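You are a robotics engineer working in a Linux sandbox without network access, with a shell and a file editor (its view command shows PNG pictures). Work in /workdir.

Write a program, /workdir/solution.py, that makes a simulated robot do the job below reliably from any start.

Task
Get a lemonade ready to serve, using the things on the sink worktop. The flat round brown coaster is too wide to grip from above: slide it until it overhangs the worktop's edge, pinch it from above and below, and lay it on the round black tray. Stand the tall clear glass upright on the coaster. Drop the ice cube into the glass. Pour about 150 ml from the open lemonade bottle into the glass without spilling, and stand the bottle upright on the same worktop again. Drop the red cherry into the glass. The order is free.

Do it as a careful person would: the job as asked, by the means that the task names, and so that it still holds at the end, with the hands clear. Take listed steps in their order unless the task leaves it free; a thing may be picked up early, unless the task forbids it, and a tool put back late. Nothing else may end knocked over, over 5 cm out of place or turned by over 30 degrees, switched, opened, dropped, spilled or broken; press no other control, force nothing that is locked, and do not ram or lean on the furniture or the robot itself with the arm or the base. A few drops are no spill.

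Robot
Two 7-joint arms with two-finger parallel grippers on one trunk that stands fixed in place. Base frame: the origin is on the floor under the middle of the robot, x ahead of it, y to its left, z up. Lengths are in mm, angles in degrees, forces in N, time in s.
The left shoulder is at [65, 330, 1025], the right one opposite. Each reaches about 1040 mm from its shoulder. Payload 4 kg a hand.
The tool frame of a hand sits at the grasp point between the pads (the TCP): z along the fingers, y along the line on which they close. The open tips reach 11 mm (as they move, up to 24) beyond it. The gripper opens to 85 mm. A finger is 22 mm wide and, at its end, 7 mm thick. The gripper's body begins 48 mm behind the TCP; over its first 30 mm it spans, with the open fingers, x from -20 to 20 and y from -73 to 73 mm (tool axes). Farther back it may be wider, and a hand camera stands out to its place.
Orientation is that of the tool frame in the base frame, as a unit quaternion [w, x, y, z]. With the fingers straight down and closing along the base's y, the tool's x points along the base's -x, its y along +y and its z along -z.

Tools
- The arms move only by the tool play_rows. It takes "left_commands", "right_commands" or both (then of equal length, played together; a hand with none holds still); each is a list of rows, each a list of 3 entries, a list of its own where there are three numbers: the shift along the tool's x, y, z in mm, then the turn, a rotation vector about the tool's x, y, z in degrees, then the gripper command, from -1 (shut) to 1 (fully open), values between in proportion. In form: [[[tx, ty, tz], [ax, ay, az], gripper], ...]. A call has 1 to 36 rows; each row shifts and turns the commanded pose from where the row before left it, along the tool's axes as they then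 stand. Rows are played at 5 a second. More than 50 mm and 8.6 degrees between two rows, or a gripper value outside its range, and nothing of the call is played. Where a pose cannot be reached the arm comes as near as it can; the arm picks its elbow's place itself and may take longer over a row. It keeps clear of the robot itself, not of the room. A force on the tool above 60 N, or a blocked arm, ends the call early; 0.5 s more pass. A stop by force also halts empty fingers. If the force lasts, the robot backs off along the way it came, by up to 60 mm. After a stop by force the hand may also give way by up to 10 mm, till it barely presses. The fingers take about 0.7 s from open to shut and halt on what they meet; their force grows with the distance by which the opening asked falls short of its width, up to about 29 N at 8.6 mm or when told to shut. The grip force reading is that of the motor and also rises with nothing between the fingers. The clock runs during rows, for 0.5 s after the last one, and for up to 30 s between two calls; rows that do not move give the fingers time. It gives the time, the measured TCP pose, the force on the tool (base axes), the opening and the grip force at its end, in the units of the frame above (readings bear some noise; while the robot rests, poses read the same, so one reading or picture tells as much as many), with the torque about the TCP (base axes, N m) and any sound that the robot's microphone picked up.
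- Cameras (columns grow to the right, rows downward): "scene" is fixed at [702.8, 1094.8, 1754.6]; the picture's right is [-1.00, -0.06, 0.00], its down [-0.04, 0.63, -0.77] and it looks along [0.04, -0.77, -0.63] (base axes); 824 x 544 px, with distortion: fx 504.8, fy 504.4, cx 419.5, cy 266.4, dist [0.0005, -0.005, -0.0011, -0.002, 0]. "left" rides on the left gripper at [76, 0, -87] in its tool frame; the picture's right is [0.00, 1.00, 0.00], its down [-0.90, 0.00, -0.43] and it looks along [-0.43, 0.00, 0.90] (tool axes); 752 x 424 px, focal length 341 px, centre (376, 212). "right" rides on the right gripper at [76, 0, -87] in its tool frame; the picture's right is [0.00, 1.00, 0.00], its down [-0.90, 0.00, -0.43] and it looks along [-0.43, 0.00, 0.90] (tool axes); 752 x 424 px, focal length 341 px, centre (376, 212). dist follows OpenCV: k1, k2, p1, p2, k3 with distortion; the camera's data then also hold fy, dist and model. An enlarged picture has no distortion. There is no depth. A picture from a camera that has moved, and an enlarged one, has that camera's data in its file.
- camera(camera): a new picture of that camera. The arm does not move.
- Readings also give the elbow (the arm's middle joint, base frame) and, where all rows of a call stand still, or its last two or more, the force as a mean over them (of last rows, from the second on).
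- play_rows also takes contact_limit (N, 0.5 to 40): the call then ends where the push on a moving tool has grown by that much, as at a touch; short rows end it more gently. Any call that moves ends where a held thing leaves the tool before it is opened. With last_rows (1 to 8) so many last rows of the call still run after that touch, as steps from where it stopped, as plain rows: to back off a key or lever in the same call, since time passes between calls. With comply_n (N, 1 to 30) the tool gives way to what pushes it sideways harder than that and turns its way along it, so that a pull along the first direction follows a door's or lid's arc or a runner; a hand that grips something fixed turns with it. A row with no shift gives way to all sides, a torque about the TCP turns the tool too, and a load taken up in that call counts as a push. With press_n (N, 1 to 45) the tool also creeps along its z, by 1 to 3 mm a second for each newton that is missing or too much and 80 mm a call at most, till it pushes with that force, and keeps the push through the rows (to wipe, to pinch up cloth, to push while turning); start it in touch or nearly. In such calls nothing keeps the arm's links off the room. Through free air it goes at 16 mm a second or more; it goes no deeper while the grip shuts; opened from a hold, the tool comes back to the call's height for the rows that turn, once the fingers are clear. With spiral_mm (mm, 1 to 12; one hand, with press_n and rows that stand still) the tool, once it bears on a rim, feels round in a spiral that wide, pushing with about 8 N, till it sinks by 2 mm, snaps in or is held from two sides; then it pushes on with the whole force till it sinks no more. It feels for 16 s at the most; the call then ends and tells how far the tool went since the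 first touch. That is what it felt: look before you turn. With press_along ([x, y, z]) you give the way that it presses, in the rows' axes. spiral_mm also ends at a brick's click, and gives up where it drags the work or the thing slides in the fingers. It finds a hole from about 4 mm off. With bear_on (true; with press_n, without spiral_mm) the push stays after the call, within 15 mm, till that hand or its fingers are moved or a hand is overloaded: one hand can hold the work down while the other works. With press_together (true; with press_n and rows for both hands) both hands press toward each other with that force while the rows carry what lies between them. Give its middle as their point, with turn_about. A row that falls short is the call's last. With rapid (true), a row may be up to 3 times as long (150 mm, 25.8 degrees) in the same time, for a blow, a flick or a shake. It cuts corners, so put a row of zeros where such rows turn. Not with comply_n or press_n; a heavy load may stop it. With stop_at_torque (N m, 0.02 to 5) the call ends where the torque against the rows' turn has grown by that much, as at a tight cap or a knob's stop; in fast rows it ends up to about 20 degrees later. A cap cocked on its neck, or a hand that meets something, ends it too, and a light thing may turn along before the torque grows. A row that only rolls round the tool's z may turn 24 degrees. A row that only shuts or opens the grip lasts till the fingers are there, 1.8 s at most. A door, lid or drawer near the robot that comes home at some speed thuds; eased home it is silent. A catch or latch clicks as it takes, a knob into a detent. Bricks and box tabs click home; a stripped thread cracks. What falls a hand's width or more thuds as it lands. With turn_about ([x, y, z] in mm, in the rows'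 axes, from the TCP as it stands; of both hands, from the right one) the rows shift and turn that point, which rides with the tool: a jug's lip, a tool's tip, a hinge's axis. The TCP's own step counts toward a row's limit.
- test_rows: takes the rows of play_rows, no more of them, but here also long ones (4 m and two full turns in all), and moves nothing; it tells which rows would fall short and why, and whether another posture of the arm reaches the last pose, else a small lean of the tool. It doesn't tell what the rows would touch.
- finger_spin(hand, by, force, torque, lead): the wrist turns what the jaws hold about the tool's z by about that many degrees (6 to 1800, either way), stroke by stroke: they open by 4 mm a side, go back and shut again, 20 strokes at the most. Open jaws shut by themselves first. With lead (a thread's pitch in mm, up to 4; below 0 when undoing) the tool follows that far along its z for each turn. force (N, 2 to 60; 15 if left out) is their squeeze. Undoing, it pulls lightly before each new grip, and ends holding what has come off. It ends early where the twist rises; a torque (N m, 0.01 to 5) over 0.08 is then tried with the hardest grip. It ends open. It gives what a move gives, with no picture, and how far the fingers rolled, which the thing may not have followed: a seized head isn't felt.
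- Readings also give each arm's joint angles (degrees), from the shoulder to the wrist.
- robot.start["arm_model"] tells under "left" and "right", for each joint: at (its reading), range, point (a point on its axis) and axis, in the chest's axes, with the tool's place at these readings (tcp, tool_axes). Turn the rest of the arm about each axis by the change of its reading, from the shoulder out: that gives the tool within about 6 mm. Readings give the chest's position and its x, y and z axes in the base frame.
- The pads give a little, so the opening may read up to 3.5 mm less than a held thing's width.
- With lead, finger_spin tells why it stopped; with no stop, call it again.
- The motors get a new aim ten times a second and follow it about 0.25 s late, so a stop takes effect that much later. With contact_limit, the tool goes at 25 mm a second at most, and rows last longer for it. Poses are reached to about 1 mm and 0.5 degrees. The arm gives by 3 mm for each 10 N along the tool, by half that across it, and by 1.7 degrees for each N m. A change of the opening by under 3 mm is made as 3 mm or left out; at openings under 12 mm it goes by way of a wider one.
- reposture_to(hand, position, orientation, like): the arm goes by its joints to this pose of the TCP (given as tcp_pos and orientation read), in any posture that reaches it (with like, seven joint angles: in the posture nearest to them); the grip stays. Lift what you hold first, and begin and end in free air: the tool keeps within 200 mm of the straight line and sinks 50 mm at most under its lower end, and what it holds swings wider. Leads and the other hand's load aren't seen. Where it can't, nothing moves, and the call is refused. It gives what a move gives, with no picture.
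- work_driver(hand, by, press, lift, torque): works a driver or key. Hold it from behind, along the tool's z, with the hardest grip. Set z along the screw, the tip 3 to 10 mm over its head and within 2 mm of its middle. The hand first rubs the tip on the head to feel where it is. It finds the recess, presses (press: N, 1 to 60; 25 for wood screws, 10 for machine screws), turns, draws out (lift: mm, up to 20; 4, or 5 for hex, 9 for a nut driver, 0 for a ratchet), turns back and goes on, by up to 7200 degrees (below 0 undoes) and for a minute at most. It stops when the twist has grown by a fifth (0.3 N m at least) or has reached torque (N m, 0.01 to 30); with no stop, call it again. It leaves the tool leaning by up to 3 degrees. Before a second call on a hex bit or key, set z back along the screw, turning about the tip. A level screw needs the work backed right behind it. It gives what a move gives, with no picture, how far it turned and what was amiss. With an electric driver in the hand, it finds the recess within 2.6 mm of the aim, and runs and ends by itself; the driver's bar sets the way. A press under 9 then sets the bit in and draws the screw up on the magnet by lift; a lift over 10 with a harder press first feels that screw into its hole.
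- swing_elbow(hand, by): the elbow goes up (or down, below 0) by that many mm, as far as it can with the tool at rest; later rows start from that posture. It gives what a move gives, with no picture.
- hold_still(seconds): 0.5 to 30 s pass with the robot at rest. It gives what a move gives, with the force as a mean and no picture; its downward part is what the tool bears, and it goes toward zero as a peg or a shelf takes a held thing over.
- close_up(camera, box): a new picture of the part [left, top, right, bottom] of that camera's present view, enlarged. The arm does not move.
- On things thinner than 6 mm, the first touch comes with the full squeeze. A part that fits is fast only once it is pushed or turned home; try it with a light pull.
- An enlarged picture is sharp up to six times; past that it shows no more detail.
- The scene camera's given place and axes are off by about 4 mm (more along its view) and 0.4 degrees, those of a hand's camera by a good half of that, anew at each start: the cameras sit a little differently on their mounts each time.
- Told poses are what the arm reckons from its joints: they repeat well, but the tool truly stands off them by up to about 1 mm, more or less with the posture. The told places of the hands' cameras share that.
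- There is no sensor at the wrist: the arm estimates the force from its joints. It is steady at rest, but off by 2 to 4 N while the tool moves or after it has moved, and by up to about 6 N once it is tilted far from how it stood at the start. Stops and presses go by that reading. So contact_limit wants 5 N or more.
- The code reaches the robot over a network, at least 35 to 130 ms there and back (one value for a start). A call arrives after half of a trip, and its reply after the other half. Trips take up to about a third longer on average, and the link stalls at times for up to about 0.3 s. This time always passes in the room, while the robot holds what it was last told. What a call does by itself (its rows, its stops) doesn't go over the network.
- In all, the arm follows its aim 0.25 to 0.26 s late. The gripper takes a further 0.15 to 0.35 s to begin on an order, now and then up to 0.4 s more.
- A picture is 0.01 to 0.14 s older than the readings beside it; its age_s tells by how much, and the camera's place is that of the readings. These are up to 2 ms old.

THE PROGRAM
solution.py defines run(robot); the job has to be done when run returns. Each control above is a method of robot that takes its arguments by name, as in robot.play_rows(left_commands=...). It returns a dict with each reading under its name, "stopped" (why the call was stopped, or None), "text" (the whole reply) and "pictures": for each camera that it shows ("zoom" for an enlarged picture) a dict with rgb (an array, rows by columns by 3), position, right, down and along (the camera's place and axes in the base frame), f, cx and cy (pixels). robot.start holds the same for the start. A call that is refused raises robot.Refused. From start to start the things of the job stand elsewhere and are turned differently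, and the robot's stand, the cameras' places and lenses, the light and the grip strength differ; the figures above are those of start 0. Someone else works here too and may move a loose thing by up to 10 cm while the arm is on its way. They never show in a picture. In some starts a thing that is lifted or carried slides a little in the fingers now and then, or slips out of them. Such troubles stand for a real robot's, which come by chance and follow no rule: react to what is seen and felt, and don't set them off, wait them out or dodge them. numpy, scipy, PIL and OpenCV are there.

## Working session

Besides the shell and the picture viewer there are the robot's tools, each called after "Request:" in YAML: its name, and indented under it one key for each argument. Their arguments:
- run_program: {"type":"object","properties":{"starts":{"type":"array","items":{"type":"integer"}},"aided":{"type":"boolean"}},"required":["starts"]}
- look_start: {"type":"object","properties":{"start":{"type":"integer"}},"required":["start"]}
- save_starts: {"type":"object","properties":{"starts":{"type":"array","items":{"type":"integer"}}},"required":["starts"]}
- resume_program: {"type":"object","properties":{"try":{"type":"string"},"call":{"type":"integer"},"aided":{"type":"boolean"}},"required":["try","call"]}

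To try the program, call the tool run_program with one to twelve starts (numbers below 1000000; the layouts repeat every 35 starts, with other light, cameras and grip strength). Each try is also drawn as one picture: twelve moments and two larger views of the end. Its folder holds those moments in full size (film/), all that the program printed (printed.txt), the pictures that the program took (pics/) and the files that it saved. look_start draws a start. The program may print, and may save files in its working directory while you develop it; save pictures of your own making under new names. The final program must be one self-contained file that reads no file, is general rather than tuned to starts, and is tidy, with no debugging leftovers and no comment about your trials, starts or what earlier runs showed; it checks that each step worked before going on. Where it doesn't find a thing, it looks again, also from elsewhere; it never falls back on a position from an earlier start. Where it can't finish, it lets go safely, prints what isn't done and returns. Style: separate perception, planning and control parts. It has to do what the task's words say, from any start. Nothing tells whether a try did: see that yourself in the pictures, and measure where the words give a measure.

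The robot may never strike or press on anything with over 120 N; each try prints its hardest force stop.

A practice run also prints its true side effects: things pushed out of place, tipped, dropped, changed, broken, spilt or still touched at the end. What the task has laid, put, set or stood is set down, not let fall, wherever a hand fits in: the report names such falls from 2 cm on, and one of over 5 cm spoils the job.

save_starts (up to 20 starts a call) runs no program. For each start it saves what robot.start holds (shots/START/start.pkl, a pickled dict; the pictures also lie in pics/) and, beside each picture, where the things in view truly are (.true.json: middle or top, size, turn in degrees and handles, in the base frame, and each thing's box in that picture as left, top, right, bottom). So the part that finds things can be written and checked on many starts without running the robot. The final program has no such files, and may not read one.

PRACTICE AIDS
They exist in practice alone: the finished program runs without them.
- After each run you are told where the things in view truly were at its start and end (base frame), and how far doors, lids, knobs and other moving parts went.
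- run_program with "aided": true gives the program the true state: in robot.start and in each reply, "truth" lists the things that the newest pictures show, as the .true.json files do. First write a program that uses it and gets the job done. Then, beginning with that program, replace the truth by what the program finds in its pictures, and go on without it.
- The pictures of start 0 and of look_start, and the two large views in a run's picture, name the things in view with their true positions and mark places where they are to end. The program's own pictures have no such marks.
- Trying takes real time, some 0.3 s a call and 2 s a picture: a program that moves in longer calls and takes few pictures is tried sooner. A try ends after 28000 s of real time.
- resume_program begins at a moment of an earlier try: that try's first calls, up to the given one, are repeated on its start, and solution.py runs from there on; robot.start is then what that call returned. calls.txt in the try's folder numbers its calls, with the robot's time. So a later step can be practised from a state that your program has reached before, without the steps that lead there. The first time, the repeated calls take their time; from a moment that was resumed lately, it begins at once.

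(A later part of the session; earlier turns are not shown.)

View /workdir/dev/v.png

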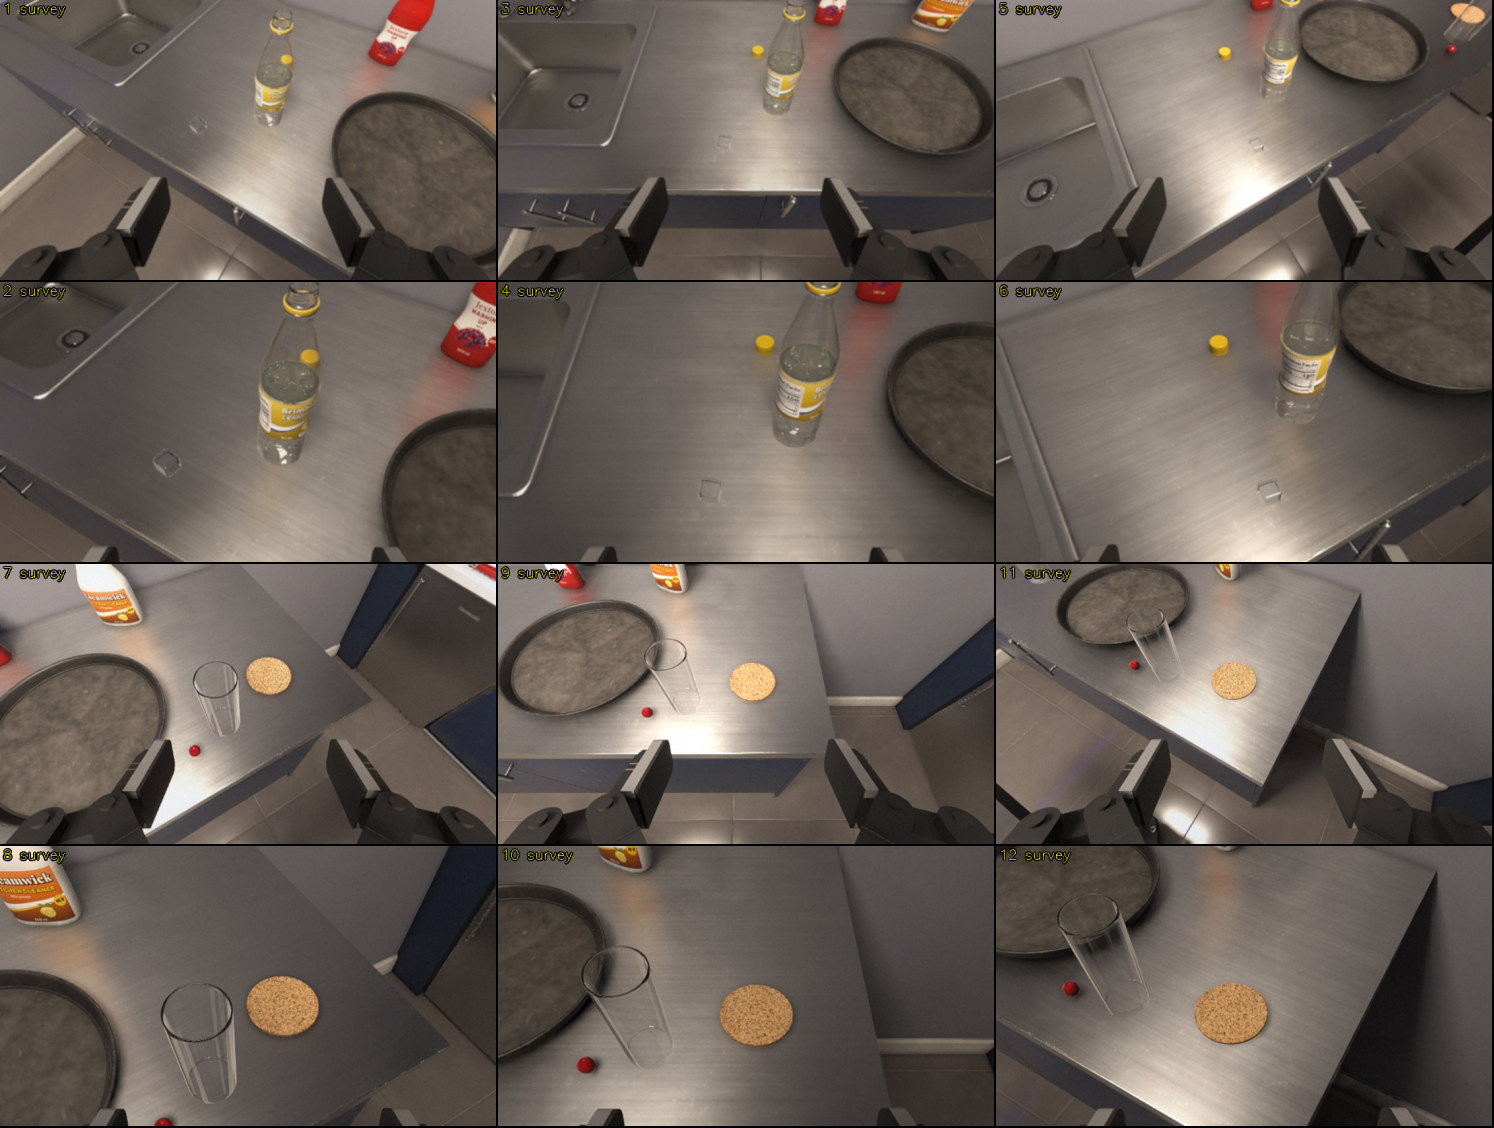

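```bash
cd /workdir && ls && ls src dev && wc -l src/*.py
```

```text
__pycache__
dev
pics
runs
shots
solution.py
src
start0
dev:
aid.py
build.sh
ds.py
exp1.py
exp2.py
exp_base.py
lg.sh
m0.png
m1.png
m2.png
m3.png
mock.py
mont.py
pr.sh
pv.py
summ.py
t_plan.py
t_scene.py
util.py
v.png

src:
00_head.py
05_things.py
10_geometry.py
15_world.py
20_picture.py
30_arm.py
32_judge.py
34_moves.py
36_planner.py
40_control.py
50_job.py
52_look.py
54_steps.py
56_pour.py
   16 src/00_head.py
    9 src/05_things.py
  108 src/10_geometry.py
  164 src/15_world.py
  149 src/20_picture.py
   83 src/30_arm.py
  137 src/32_judge.py
  287 src/34_moves.py
   94 src/36_planner.py
  134 src/40_control.py
   69 src/50_job.py
   28 src/52_look.py
  144 src/54_steps.py
   64 src/56_pour.py
 1486 total
```

```bash
cd /workdir && cat src/00_head.py src/05_things.py src/10_geometry.py src/15_world.py
```

```text
"""Get a lemonade ready to serve: coaster on the tray, glass on the coaster, ice, cherry, 150 ml.

The file has four parts. Geometry and the model of the room come first. Perception finds the
things in pictures. Planning chooses a hand and its poses, and moves nothing. Control drives the
robot, and the job at the end puts the steps together and checks each of them.
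"""
import itertools
import math
from dataclasses import dataclass, field, replace
from functools import cached_property, lru_cache

import cv2
import numpy as np
from scipy import ndimage
from scipy.spatial import cKDTree
from scipy.spatial.transform import Rotation

# Sizes of the things, in mm.
WORKTOP_HEIGHT, WORKTOP_DEPTH = 910.0, 610.0
TRAY_RADIUS, TRAY_RIM, TRAY_FLOOR = 175.0, 24.0, 4.0
COASTER_RADIUS, COASTER_THICKNESS = 50.0, 6.0
GLASS_RADIUS, GLASS_HEIGHT, GLASS_FLOOR = 32.0, 150.0, 14.0
BOTTLE_RADIUS, BOTTLE_HEIGHT, MOUTH_RADIUS = 33.0, 229.0, 12.5
ICE_SIDE, ICE_HEIGHT = 26.0, 24.0
CHERRY_RADIUS = 10.0


# ======================================================================
# Geometry
# ======================================================================

UP = np.array([0.0, 0.0, 1.0])


def vec(xy, z):
    return np.array([xy[0], xy[1], z], float)


def unit(v):
    return v / np.linalg.norm(v, axis=-1, keepdims=True)


def heading(degrees):
    """The level unit vector with this azimuth."""
    a = np.radians(degrees)
    return np.array([np.cos(a), np.sin(a), 0.0])


def azimuth_of(v):
    return float(np.degrees(np.arctan2(v[1], v[0])))


def wrap(degrees, period=360.0):
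    return (degrees + period / 2) % period - period / 2


def apart(a, b):
    """Level distance between two points."""
    return math.hypot(a[0] - b[0], a[1] - b[1])


def turn(axis, degrees):
    return cv2.Rodrigues(np.asarray(axis, float) * np.radians(degrees))[0]


def rotation_vector(R):
    """The axis of a rotation, as long as its angle in degrees."""
    return np.degrees(cv2.Rodrigues(R)[0][:, 0])


def aim(azimuth, pitch, roll=0.0):
    """Tool axes: fingers toward the azimuth, pitched down; camera on top at roll 0."""
    level, p = heading(azimuth), np.radians(pitch)
    z = level * np.cos(p) - UP * np.sin(p)
    x = level * np.sin(p) + UP * np.cos(p)
    return np.array([x, heading(azimuth - 90), z]).T @ turn(UP, roll)


def circle(radius, count):
    a = np.arange(count) * 2 * np.pi / count
    return radius * np.column_stack([np.cos(a), np.sin(a), np.zeros(count)])


def gap_to_cylinder(points, place, radius, height):
    """Distance of points from an upright cylinder; below zero inside it."""
    beside = np.sqrt((points[..., 0] - place[0]) ** 2 + (points[..., 1] - place[1]) ** 2) - radius
    return np.maximum(beside, points[..., 2] - place[2] - height)


@dataclass
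class Pose:
    p: np.ndarray
    R: np.ndarray

    def moved(self, shift):
        return Pose(self.p + shift, self.R)

    def backed(self, distance):
        return self.moved(-distance * self.R[:, 2])

    def at_height(self, z):
        return Pose(vec(self.p, z), self.R)

    def place(self, points):
        """Points in the tool frame, given in the base frame."""
        return self.p + np.asarray(points, float) @ self.R.T

    def local(self, points):
        return (np.asarray(points, float) - self.p) @ self.R

    def gap(self, other):
        """Distance in mm and angle in degrees to another pose."""
        return math.hypot(*(other.p - self.p)), math.hypot(*rotation_vector(self.R.T @ other.R))

    def toward(self, other, shares):
        """Poses at these shares of the straight way to another pose."""
        spin = rotation_vector(self.R.T @ other.R)
        return [Pose(self.p + s * (other.p - self.p), self.R @ turn(spin, s)) for s in shares]


def holding(point, at, R):
    """The pose with axes R that puts a point of the tool frame at a place."""
    return Pose(at - R @ point, R)


def sweep(poses, step, angle):
    """The straight ways between the poses, cut into steps no longer and no wider than these."""
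    passed = poses[:1]
    for a, b in zip(poses, poses[1:]):
        distance, degrees = a.gap(b)
        count = 1 + int(max(distance / step, degrees / angle))
        passed += a.toward(b, np.arange(1, count + 1) / count)
    return passed


# ======================================================================
# The room and the hand
# ======================================================================

SHAPES = {  # upright cylinders that enclose a thing: radius, height
    "tray": [(TRAY_RADIUS, TRAY_FLOOR)],
    "coaster": [(COASTER_RADIUS, COASTER_THICKNESS)],
    "glass": [(GLASS_RADIUS, GLASS_HEIGHT)],
    "bottle": [(BOTTLE_RADIUS, 165.0), (24.0, 195.0), (17.0, BOTTLE_HEIGHT)],
    "ice": [(17.0, ICE_HEIGHT)],
    "cherry": [(CHERRY_RADIUS + 1, 2 * CHERRY_RADIUS)],
    "cap": [(16.0, 16.0)],
}
BOTTLE_PROFILE = [(30, 0), (32, 10), (32, 45), (32, 80), (32, 120), (31, 145), (27, 165), (21, 185),
                  (16, 205), (16, 214), (MOUTH_RADIUS, BOTTLE_HEIGHT)]


@lru_cache
def body_points(name):
    """Points on the surface of an upright thing, from the middle of its foot."""
    radius, height = SHAPES[name][0]
    profile = [(radius, z) for z in np.linspace(0, height, 2 + int(height // 50))]
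    return np.vstack([circle(r, 16) + UP * z for r, z in (BOTTLE_PROFILE if name == "bottle" else profile)])


@dataclass
class Worktop:
    """The worktop: a point on its front edge, the azimuth into it, and its free ends along the edge."""
    origin: np.ndarray
    azimuth: float
    right_end: float = -620.0
    left_end: float = 620.0

    @property
    def height(self):
        return self.origin[2]

    def at(self, inward, leftward, above=0.0):
        return self.origin + inward * heading(self.azimuth) + leftward * heading(self.azimuth + 90) + above * UP

    def coordinates(self, points):
        offset = points - self.origin
        return offset @ heading(self.azimuth), offset @ heading(self.azimuth + 90)

    def margin(self, points):
        """How far points lie inside the worktop's outline."""
        inward, leftward = self.coordinates(points)
        return np.minimum(np.minimum(inward, WORKTOP_DEPTH - inward),
                          np.minimum(leftward - self.right_end, self.left_end - leftward))


@dataclass
class World:
    """What is known of the room."""
    worktop: Worktop
    places: dict                                   # name -> middle of the thing's foot
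    clutter: list = field(default_factory=list)    # (place, radius, height) of what else stands there
    ice_yaw: float = 0.0

    def with_place(self, name, place):
        """The same room with one thing elsewhere, or without it."""
        places = {**self.places, name: place}
        return replace(self, places={key: value for key, value in places.items() if value is not None})

    def rests_on(self, name, base, within):
        return name in self.places and base in self.places and apart(self.places[name], self.places[base]) < within

    def set_down(self, name, points):
        """The points at the height at which this thing would stand there."""
        points = np.array(points, float)
        points[..., 2] = self.worktop.height
        for base, reach, rise in (("tray", TRAY_RADIUS - 10, TRAY_FLOOR),
                                  ("coaster", COASTER_RADIUS - 5, COASTER_THICKNESS),
                                  ("glass", GLASS_RADIUS - 5, GLASS_FLOOR)):
            if base == name:
                break
            if base in self.places:
                over = np.linalg.norm((points - self.places[base])[..., :2], axis=-1) < reach
                points[..., 2] = np.where(over, self.places[base][2] + rise, points[..., 2])
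        return points

    def gap_to_room(self, points):
        """Distance of points from the worktop, the wall behind it and the tray's floor."""
        inward, _ = self.worktop.coordinates(points)
        gap = np.minimum(np.maximum(-inward, points[..., 2] - self.worktop.height), WORKTOP_DEPTH - 20 - inward)
        return np.minimum(gap, gap_to_cylinder(points, self.places["tray"], *SHAPES["tray"][0]))

    def gap_to_things(self, points, ignore=()):
        """Distance of points from the tray's rim and from the things that are not ignored."""
        tray = self.places["tray"]
        across = np.abs(gap_to_cylinder(points, tray, TRAY_RADIUS - 7, np.inf)) - 7
        gap = np.maximum(across, points[..., 2] - tray[2] - TRAY_RIM)
        cylinders = [(place, *shape) for name, place in self.places.items()
                     if name != "tray" and name not in ignore for shape in SHAPES[name]]
        for cylinder in cylinders + self.clutter:
            gap = np.minimum(gap, gap_to_cylinder(points, *cylinder))
        return gap


# The hand, in its tool frame.
OPEN, WRIST_LENGTH = 85.0, 310.0
EYE = np.array([76.0, 0.0, -87.0])
PAD_POINTS = 16


def fingertip(opening):
    """How far the fingers reach beyond the TCP: they swing forward as they shut."""
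    return float(np.sqrt(57.5 ** 2 - (opening / 2 - 5.7) ** 2) - 33.0)


def corners(xs, ys, zs):
    return np.array(list(itertools.product(xs, ys, zs)), float)


def finger_parts(opening, side):
    """Corners of a finger's pad, of its back and of its linkage."""
    half, tip = opening / 2, fingertip(opening)
    parts = (corners((-11, 11), (half, half + 7), (tip, tip - 20)),
             corners((-14, 14), (half + 14,), (tip - 22,)),
             corners((-14, 14), (half + 31,), (tip - 45,)),
             corners((-18, 18), (62 + 0.2 * half,), (-64 - 0.55 * half,)))
    return [part * [1, side, 1] for part in parts]


@lru_cache
def hand_points(opening):
    """Points on the surface of hand and wrist; the pads come first."""
    left, right = finger_parts(opening, 1), finger_parts(opening, -1)
    rings = [circle(radius, 12) + UP * z for radius, z in
             ((39, -85), (39, -120), (43, -155), (43, -190), (43, -225), (47, -260), (58, -WRIST_LENGTH))]
    fittings = [corners((-20, 0, 20), (-20, 0, 20), (-58,)), corners((64, 94), (-15, 15), (-76, -108)),
                corners((-62,), (-16, 16), (-72, -110)), corners((60, 85), (-45, 0, 45), (-140, -165))]
    return np.vstack([left[0], right[0], *left[1:], *right[1:], *rings, *fittings])


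@dataclass
class Hold:
    """A thing in the fingers."""
    name: str
    foot: np.ndarray      # middle of its foot, in the tool frame
    upright: np.ndarray   # the tool's axes when it was taken

    @classmethod
    def of(cls, name, place, pose):
        return cls(name, pose.local(place), pose.R)

    def point(self, offset):
        """In the tool frame: the point of the thing that lay at this offset from its foot."""
        return self.foot + offset @ self.upright

    @cached_property
    def points(self):
        return self.point(body_points(self.name))

    @property
    def azimuth(self):
        """Where the hand pointed when it took the thing."""
        return azimuth_of(self.upright[:, 2])

    def level(self, azimuth):
        """Tool axes that keep the thing upright while the hand points toward this azimuth."""
        return turn(UP, azimuth - self.azimuth) @ self.upright
```

```bash
cd /workdir && cat src/20_picture.py src/30_arm.py src/32_judge.py
```

```text
# ======================================================================
# Perception
# ======================================================================

class Camera:
    """Where a camera stands and how it maps the room."""

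    def __init__(self, data):
        self.position = np.array(data["position"], float)
        self.axes = np.array([data["right"], data["down"], data["along"]], float)
        self.focal = np.array([data["f"], data.get("fy", data["f"])])
        self.centre = np.array([data["cx"], data["cy"]])
        self.dist = np.array(data.get("dist", np.zeros(5)), float)
        self.size = np.array(data["rgb"].shape[1::-1])

    def project(self, points):
        seen = ((np.asarray(points) - self.position) @ self.axes.T).astype(np.float32)
        depth = np.maximum(seen[..., 2], 1.0)
        x, y = seen[..., 0] / depth, seen[..., 1] / depth
        if self.dist.any():
            k1, k2, p1, p2, k3 = self.dist
            r = np.minimum(x * x + y * y, 2.0)
            bulge = 1 + r * (k1 + r * (k2 + r * k3))
            x, y = (x * bulge + 2 * p1 * x * y + p2 * (r + 2 * x * x),
                    y * bulge + 2 * p2 * x * y + p1 * (r + 2 * y * y))
        return (np.stack([x, y], -1) * self.focal + self.centre).astype(np.float32)

    def pixel_size(self, point):
        """Millimetres per pixel at a point."""
        return max(float((point - self.position) @ self.axes[2]), 1.0) / self.focal[0]

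    def box_around(self, points):
        """The part of the picture, in its own proportions, that holds these points."""
        pixels = np.clip(self.project(points), 0, self.size)
        share = np.clip((np.ptp(pixels, axis=0) / self.size).max(), 1 / 6, 1.0)
        corner = np.clip((pixels.min(0) + pixels.max(0) - share * self.size) / 2, 0, (1 - share) * self.size)
        return [int(value) for value in (*corner, *(corner + share * self.size))]


class Picture(Camera):
    """A picture and the maps that are derived from it."""

    def __init__(self, data, hidden=()):
        """hidden: the corners of bodies that are known to block the view."""
        super().__init__(data)
        self.rgb = data["rgb"]
        self.free = np.ones(self.rgb.shape[:2], np.float32)
        for part in hidden:
            outline = cv2.convexHull(np.clip(self.project(part), -4000, 4000).astype(np.int32))
            cv2.fillConvexPoly(self.free, outline, 0.0)

    @staticmethod
    def sample(image, pixels):
        """The values of a map at these pixels; zero outside of it."""
        flat = pixels.reshape(-1, 2)
        padded = np.zeros((-(-len(flat) // 1024) * 1024, 2), np.float32)
        padded[:len(flat)] = flat
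        values = cv2.remap(image, padded.reshape(-1, 1024, 2), None, cv2.INTER_LINEAR)
        return values.reshape(len(padded), -1)[:len(flat)].reshape(pixels.shape[:-1] + image.shape[2:])

    def shows(self, points):
        return self.sample(self.free, self.project(points))

    @cached_property
    def colour(self):
        """Logarithms of red, green and blue, without the camera's colour cast."""
        logs = np.log(cv2.GaussianBlur(self.rgb.astype(np.float32), (0, 0), 0.7) + 25.0)
        return logs - np.median(logs - logs.mean(2, keepdims=True), axis=(0, 1))

    @cached_property
    def edges(self):
        """Per pixel: the doubled direction of an edge or line, as long as it stands out (0 to 1)."""
        gx = cv2.Scharr(self.colour, cv2.CV_32F, 1, 0) / 32
        gy = cv2.Scharr(self.colour, cv2.CV_32F, 0, 1) / 32
        tensor = np.dstack([(gx * gx - gy * gy).mean(2), (2 * gx * gy).mean(2), (gx * gx + gy * gy).mean(2)])
        tensor = cv2.GaussianBlur(tensor, (0, 0), 0.9)
        energy = tensor[..., 2]
        grain = max(4 * float(np.median(energy[energy > 0])), 2e-5)
        around = cv2.GaussianBlur(energy, (0, 0), 3.0)
        return tensor[..., :2] * (self.free / (0.7 * energy + 0.6 * around + grain))[..., None]

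    def support(self, points, tangents):
        """How well an edge in the picture runs through each point along its tangent."""
        pixels = self.project(points)
        along = self.project(points + tangents) - pixels
        a, b = along[..., 0], along[..., 1]
        found = self.sample(self.edges, pixels)
        return (found[..., 0] * (b * b - a * a) - found[..., 1] * 2 * a * b) / (a * a + b * b + 1e-12)


def hoop(radius, height, count):
    """Points and tangents of a level circle."""
    points = circle(1.0, count)
    return points * radius + UP * height, np.cross(UP, points)


def grid(centre, reach, step):
    """Points of a level square around a centre, in rows and columns."""
    offsets = np.arange(-round(reach / step), round(reach / step) + 1) * step
    x, y = np.meshgrid(offsets, offsets, indexing="ij")
    return centre + np.stack([x, y, np.zeros_like(x)], -1)


def in_parts(score, places, size=3000):
    """Scores many places, a part at a time."""
    return np.concatenate([score(places[i:i + size]) for i in range(0, len(places), size)])


def best_place(score, places, step):
    """The place that scores highest, refined from its grid to a fraction of a millimetre."""
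    while True:
        values = in_parts(score, places)
        place = places[values.argmax()]
        if step < 0.5:
            return place, float(values.max())
        places, step = grid(place, step, step / 3).reshape(-1, 3), step / 3


def tray_score(pictures, places):
    rim, along = hoop(TRAY_RADIUS - 1, TRAY_RIM, 48)
    return np.mean([p.support(places[:, None] + rim, along).mean(1) for p in pictures], 0)


def line_scores(pictures, origin, normals, offsets, span):
    """Support for level lines, one for each normal and each offset from the origin."""
    scores = []
    for normal in normals:
        along = np.cross(UP, normal)
        points = origin + offsets[:, None, None] * normal + span[:, None] * along
        seen = sum(p.shows(points).sum(1) for p in pictures)
        scores.append(sum(p.support(points, along).sum(1) for p in pictures) / (seen + len(span) / 4))
    return np.array(scores)


def nearest_line(scores, offsets):
    """The offset of the first clear line, going outward."""
    peaks = (scores == ndimage.maximum_filter1d(scores, 7)) & (scores >= 0.6 * scores.max())
    return float(offsets[peaks.argmax()])


def find_front(pictures, tray):
    """Azimuth into the worktop, and how far its front edge lies before the tray's middle."""
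    azimuths = azimuth_of(tray) + np.arange(-60, 60, 0.5)
    offsets = np.arange(TRAY_RADIUS + 10, 340, 2.0)
    scores = line_scores(pictures, tray, [-heading(a) for a in azimuths], offsets, np.linspace(-450, 450, 60))
    best = scores.max(1).argmax()
    return azimuths[best], nearest_line(scores[best], offsets)


# ======================================================================
# Planning
# ======================================================================

SIDES = ("right", "left")
OTHER = {"left": "right", "right": "left"}


class Arm:
    """Kinematics of one arm, for many postures at once (angles in degrees)."""

    def __init__(self, model, chest, chest_axes):
        axes = np.array(chest_axes, float)
        self.rest = np.array(model["at"])
        self.low, self.high = np.array(model["range"]).T
        self.points = np.array(chest) + np.array(model["point"]) @ axes
        self.axes = unit(np.array(model["axis"]) @ axes)
        self.tcp = np.array(chest) + np.array(model["tcp"]) @ axes
        self.tool = (np.array(model["tool_axes"]) @ axes).T
        self.skews = np.array([np.cross(np.eye(3), a) for a in self.axes])
        self.shoulder = vec(self.points[0], self.points[1][2])

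    def forward(self, q):
        """TCP, tool axes, and a point on and the direction of each joint's axis."""
        angles = np.radians(q - self.rest)[..., None, None]
        R = np.eye(3) + np.sin(angles) * self.skews + (1 - np.cos(angles)) * (self.skews @ self.skews)
        for k in range(1, 7):
            R[:, k] = R[:, k - 1] @ R[:, k]
        spans = np.diff(np.vstack([self.points, self.tcp]), axis=0)
        ends = self.points[0] + np.cumsum((R @ spans[..., None])[..., 0], 1)
        points = np.concatenate([np.tile(self.points[0], (len(q), 1, 1)), ends[:, :-1]], 1)
        return ends[:, -1], R[:, -1] @ self.tool, points, (R @ self.axes[..., None])[..., 0]

    def links(self, q):
        """Points along the arm, from its base to the TCP."""
        tcp, _, joints, _ = self.forward(q)
        knots = [joints[:, 0] - UP * 150, joints[:, 1], joints[:, 3], joints[:, 5], tcp]
        shares = np.linspace(0, 1, 7)[:, None, None]
        return np.concatenate([a + shares * (b - a) for a, b in zip(knots, knots[1:])]).transpose(1, 0, 2)

    def solve(self, q, poses, rounds):
        """Postures near q that reach the poses with a high elbow, and what they miss in mm."""
        p, R, lever = np.array([pose.p for pose in poses]), np.array([pose.R for pose in poses]), 250.0
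        for step in range(rounds + 1):
            at, axes_now, points, axes = self.forward(q)
            rest = R @ axes_now.transpose(0, 2, 1)
            sine = (rest - rest.transpose(0, 2, 1))[:, [2, 0, 1], [1, 2, 0]] / 2 + 1e-9
            angle = np.arctan2(np.linalg.norm(sine, axis=1), (np.trace(rest, axis1=1, axis2=2) - 1) / 2)
            error = np.hstack([p - at, lever * angle[:, None] * unit(sine)])
            miss = np.linalg.norm(error, axis=1)
            if step == rounds:
                return q, miss
            J = np.concatenate([np.cross(axes, at[:, None] - points), lever * axes], 2)
            inverse = J @ np.linalg.inv(J.transpose(0, 2, 1) @ J + 100.0 * np.eye(6))
            wish = np.zeros_like(q)
            if step < rounds - 2:
                wish[:, :3] = np.cross(axes[:, :3], points[:, 3:4] - points[:, :3])[..., 2] / 1500
                wish[:, 2] -= 0.05 * np.radians(q[:, 2])
                wish += 0.01 * (np.maximum(self.low + 25 - q, 0) - np.maximum(q - self.high + 25, 0))
            error -= np.einsum("njk,nj->nk", J, wish)
            change = np.degrees(wish + np.einsum("njk,nk->nj", inverse, error))
            change /= np.maximum(1.0, np.abs(change).max(1, keepdims=True) / 25.0)
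            q = np.clip(q + change, self.low, self.high)

    def postures_for(self, poses):
        """Elbow-up postures for the poses: all with the wrist bent down, then all with it bent up."""
        poses = poses * 2
        R = np.array([pose.R for pose in poses])
        wrist = np.array([pose.backed(WRIST_LENGTH).p for pose in poses]) - self.shoulder
        q = np.tile([0.0, 25.0, 0.0, 95.0, 0.0, 50.0, 0.0], (len(poses), 1))
        q[:, 0] = np.degrees(np.arctan2(wrist[:, 1], wrist[:, 0])) * np.sign(self.axes[0][2])
        q[len(poses) // 2:, 5] *= -1
        _, axes_now, _, axes = self.forward(q)
        rest = axes_now.transpose(0, 2, 1) @ R
        roll = np.arctan2(rest[:, 1, 0] - rest[:, 0, 1], rest[:, 0, 0] + rest[:, 1, 1])
        q[:, 6] = np.degrees(roll) * np.sign(np.einsum("nk,nk->n", axes[:, 6], axes_now[:, :, 2]))
        return self.solve(np.clip(q, self.low, self.high), poses, 25)[0]

    def slack(self, q):
        """Degrees left to the nearest joint limit."""
        return np.minimum(q - self.low, self.high - q).min(-1)


@dataclass
class Leg:
    """Poses that a hand passes in straight lines, and what it must keep clear on the way."""
    poses: list
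    cost: float = 0.0
    opening: float = OPEN
    ignore: tuple = ()       # things that the hand or its load is meant to touch
    carries: Hold = None
    takes: Hold = None       # what the hand holds after this leg
    looks: int = 2           # how many of the first poses are for looking at the thing to be taken
    tilt: object = None


@dataclass
class Plan:
    """Legs for one hand, one after the other, with the joint angles at their poses."""
    side: str
    poses: tuple = ()
    postures: tuple = ()
    hold: Hold = None
    legs: tuple = ()
    cost: float = 0.0

    def way_along(self, leg):
        return list(self.poses[-1:] or leg.poses[:1]) + leg.poses


class Judge:
    """Tells which legs an arm can follow without touching anything, and ranks them."""

    MARGIN, LINK_RADIUS = 6.0, 55.0

    def __init__(self, arms, world, bystanders):
        """bystanders: for each arm, the postures in which it stands while the other one moves."""
        self.arms, self.world = arms, world
        self.bystander = {side: cKDTree(arms[OTHER[side]].links(np.array(bystanders[OTHER[side]])).reshape(-1, 3))
                          for side in SIDES}

    def gap_to_other_arm(self, side, points):
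        return self.bystander[side].query(points, distance_upper_bound=250.0)[0] - self.LINK_RADIUS - 25.0

    def hand_gap(self, side, poses, leg):
        """The least room that hand and load have between these poses; below zero the way is blocked."""
        shape, ignore = hand_points(leg.opening), leg.ignore
        keep = np.where(np.arange(len(shape)) < PAD_POINTS, -1.0, 4.0)
        if leg.carries:
            shape, ignore = np.vstack([shape, leg.carries.points]), ignore + (leg.carries.name,)
            keep = np.r_[keep, np.full(len(leg.carries.points), -8.0)]
        passed = sweep(poses, 20.0, 5.0)
        points = np.array([pose.p for pose in passed])[:, None] + shape @ np.array([pose.R.T for pose in passed])
        if (self.world.gap_to_room(points) < keep).any():
            return -1.0
        gap = self.world.gap_to_things(points, ignore).min() - self.MARGIN
        if gap < 0:
            return gap
        column = gap_to_cylinder(points, self.arms[side].shoulder, 65.0, 70.0)
        return min(gap, column.min(), self.gap_to_other_arm(side, points[::3, ::3]).min())

    def clearance(self, pose, opening):
        """The room that an empty hand has in this pose."""
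        points = pose.place(hand_points(opening))
        return min(self.world.gap_to_room(points).min(), self.world.gap_to_things(points).min())

    def arm_gap(self, side, q):
        """The room that elbow and forearm have in these postures."""
        forearm = self.arms[side].links(q)[:, 13:21]
        lowest = forearm - UP * self.LINK_RADIUS / 2
        gap = np.minimum(self.world.gap_to_things(lowest), self.world.gap_to_room(lowest))
        return np.minimum(gap, self.gap_to_other_arm(side, forearm)).min(1) - self.LINK_RADIUS

    def follow(self, side, ways, q):
        """Tracks ways of equal length from the postures q; gives the postures and a cost for each way."""
        arm, postures = self.arms[side], []
        reached = np.ones(len(ways), bool)
        slack, bend, gap = np.full((3, len(ways)), 99.0)
        for k in range(1, len(ways[0])):
            ends = [way[k - 1:k + 1] for way in ways]
            count = 1 + int(max(max(distance / 70, angle / 14) for distance, angle in (a.gap(b) for a, b in ends)))
            steps = [a.toward(b, np.arange(1, count + 1) / count) for a, b in ends]
            for i in range(count):
                last = i == count - 1
                q, miss = arm.solve(q, [way[i] for way in steps], 7 if last else 4)
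                reached &= miss < (2.0 if last else 8.0)
                slack, bend = np.minimum(slack, arm.slack(q)), np.minimum(bend, q[:, 3])
                gap = np.minimum(gap, self.arm_gap(side, q))
            postures.append(q)
        cost = (np.maximum(0, 15 - slack) / 6 + np.maximum(0, 35 - bend) / 10 + np.maximum(0, 25 - gap) / 15
                + np.maximum(0, np.abs(q[:, [2, 4]]) - [60, 120]).sum(1) / 40)
        return np.stack(postures, 1), np.where(reached & (gap > 0), cost, np.inf)

    def appended(self, side, offers):
        """For offers of (plan, leg, cost): the plans with the leg added, where it can be followed."""
        if offers[0][0].poses:
            q = np.array([plan.postures[-1] for plan, _, _ in offers])
        else:
            q = self.arms[side].postures_for([leg.poses[0] for _, leg, _ in offers])
            offers = offers * (len(q) // len(offers))
        longest = max(len(leg.poses) for _, leg, _ in offers)
        ways = [plan.way_along(leg) + leg.poses[-1:] * (longest - len(leg.poses)) for plan, leg, _ in offers]
        postures, costs = self.follow(side, ways, q)
        return [Plan(side, plan.poses + tuple(leg.poses), plan.postures + tuple(angles[:len(leg.poses)]),
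                     leg.takes or plan.hold, plan.legs + (leg,), cost + more)
                for (plan, leg, cost), angles, more in zip(offers, postures, costs) if np.isfinite(more)]

    def extend(self, plans, stage, wanted):
        """The plans, each with a leg of this stage added; the likeliest are judged first, till there are enough."""
        offers = sorted(((plan, leg) for plan in plans for leg in stage(plan)), key=lambda o: o[0].cost + o[1].cost)
        found, batch = [], []
        for index, (plan, leg) in enumerate(offers, 1):
            cost = plan.cost + leg.cost
            gap = self.hand_gap(plan.side, plan.way_along(leg), leg)
            if gap >= 0:
                batch.append((plan, leg, cost + max(0.0, 20 - gap) / 12))
            if batch and (len(batch) == 8 + 2 * wanted or index == len(offers)):
                found, batch = sorted(found + self.appended(plan.side, batch), key=lambda p: p.cost), []
                if len(found) >= wanted and found[0].cost < cost + 1.0:
                    break
        return found[:2 * wanted]

    def search(self, start, *stages):
        """Plans that lead from the start through one leg of each stage; best first."""
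        for wanted in (3, 24):
            plans, exhausted = [start], True
            for stage in stages:
                plans = self.extend(plans, stage, wanted)
                exhausted &= len(plans) < wanted
            if plans or exhausted:
                break
        return plans

    def swing_is_clear(self, side, start, goal):
        """Whether the hand stays clear while the joints turn evenly from one posture to another."""
        p, R, _, _ = self.arms[side].forward(start + np.linspace(0, 1, 20)[:, None] * (goal - start))
        points = p[:, None] + hand_points(OPEN) @ R.transpose(0, 2, 1)
        return min(self.world.gap_to_room(points).min(), self.world.gap_to_things(points).min()) > 20
```

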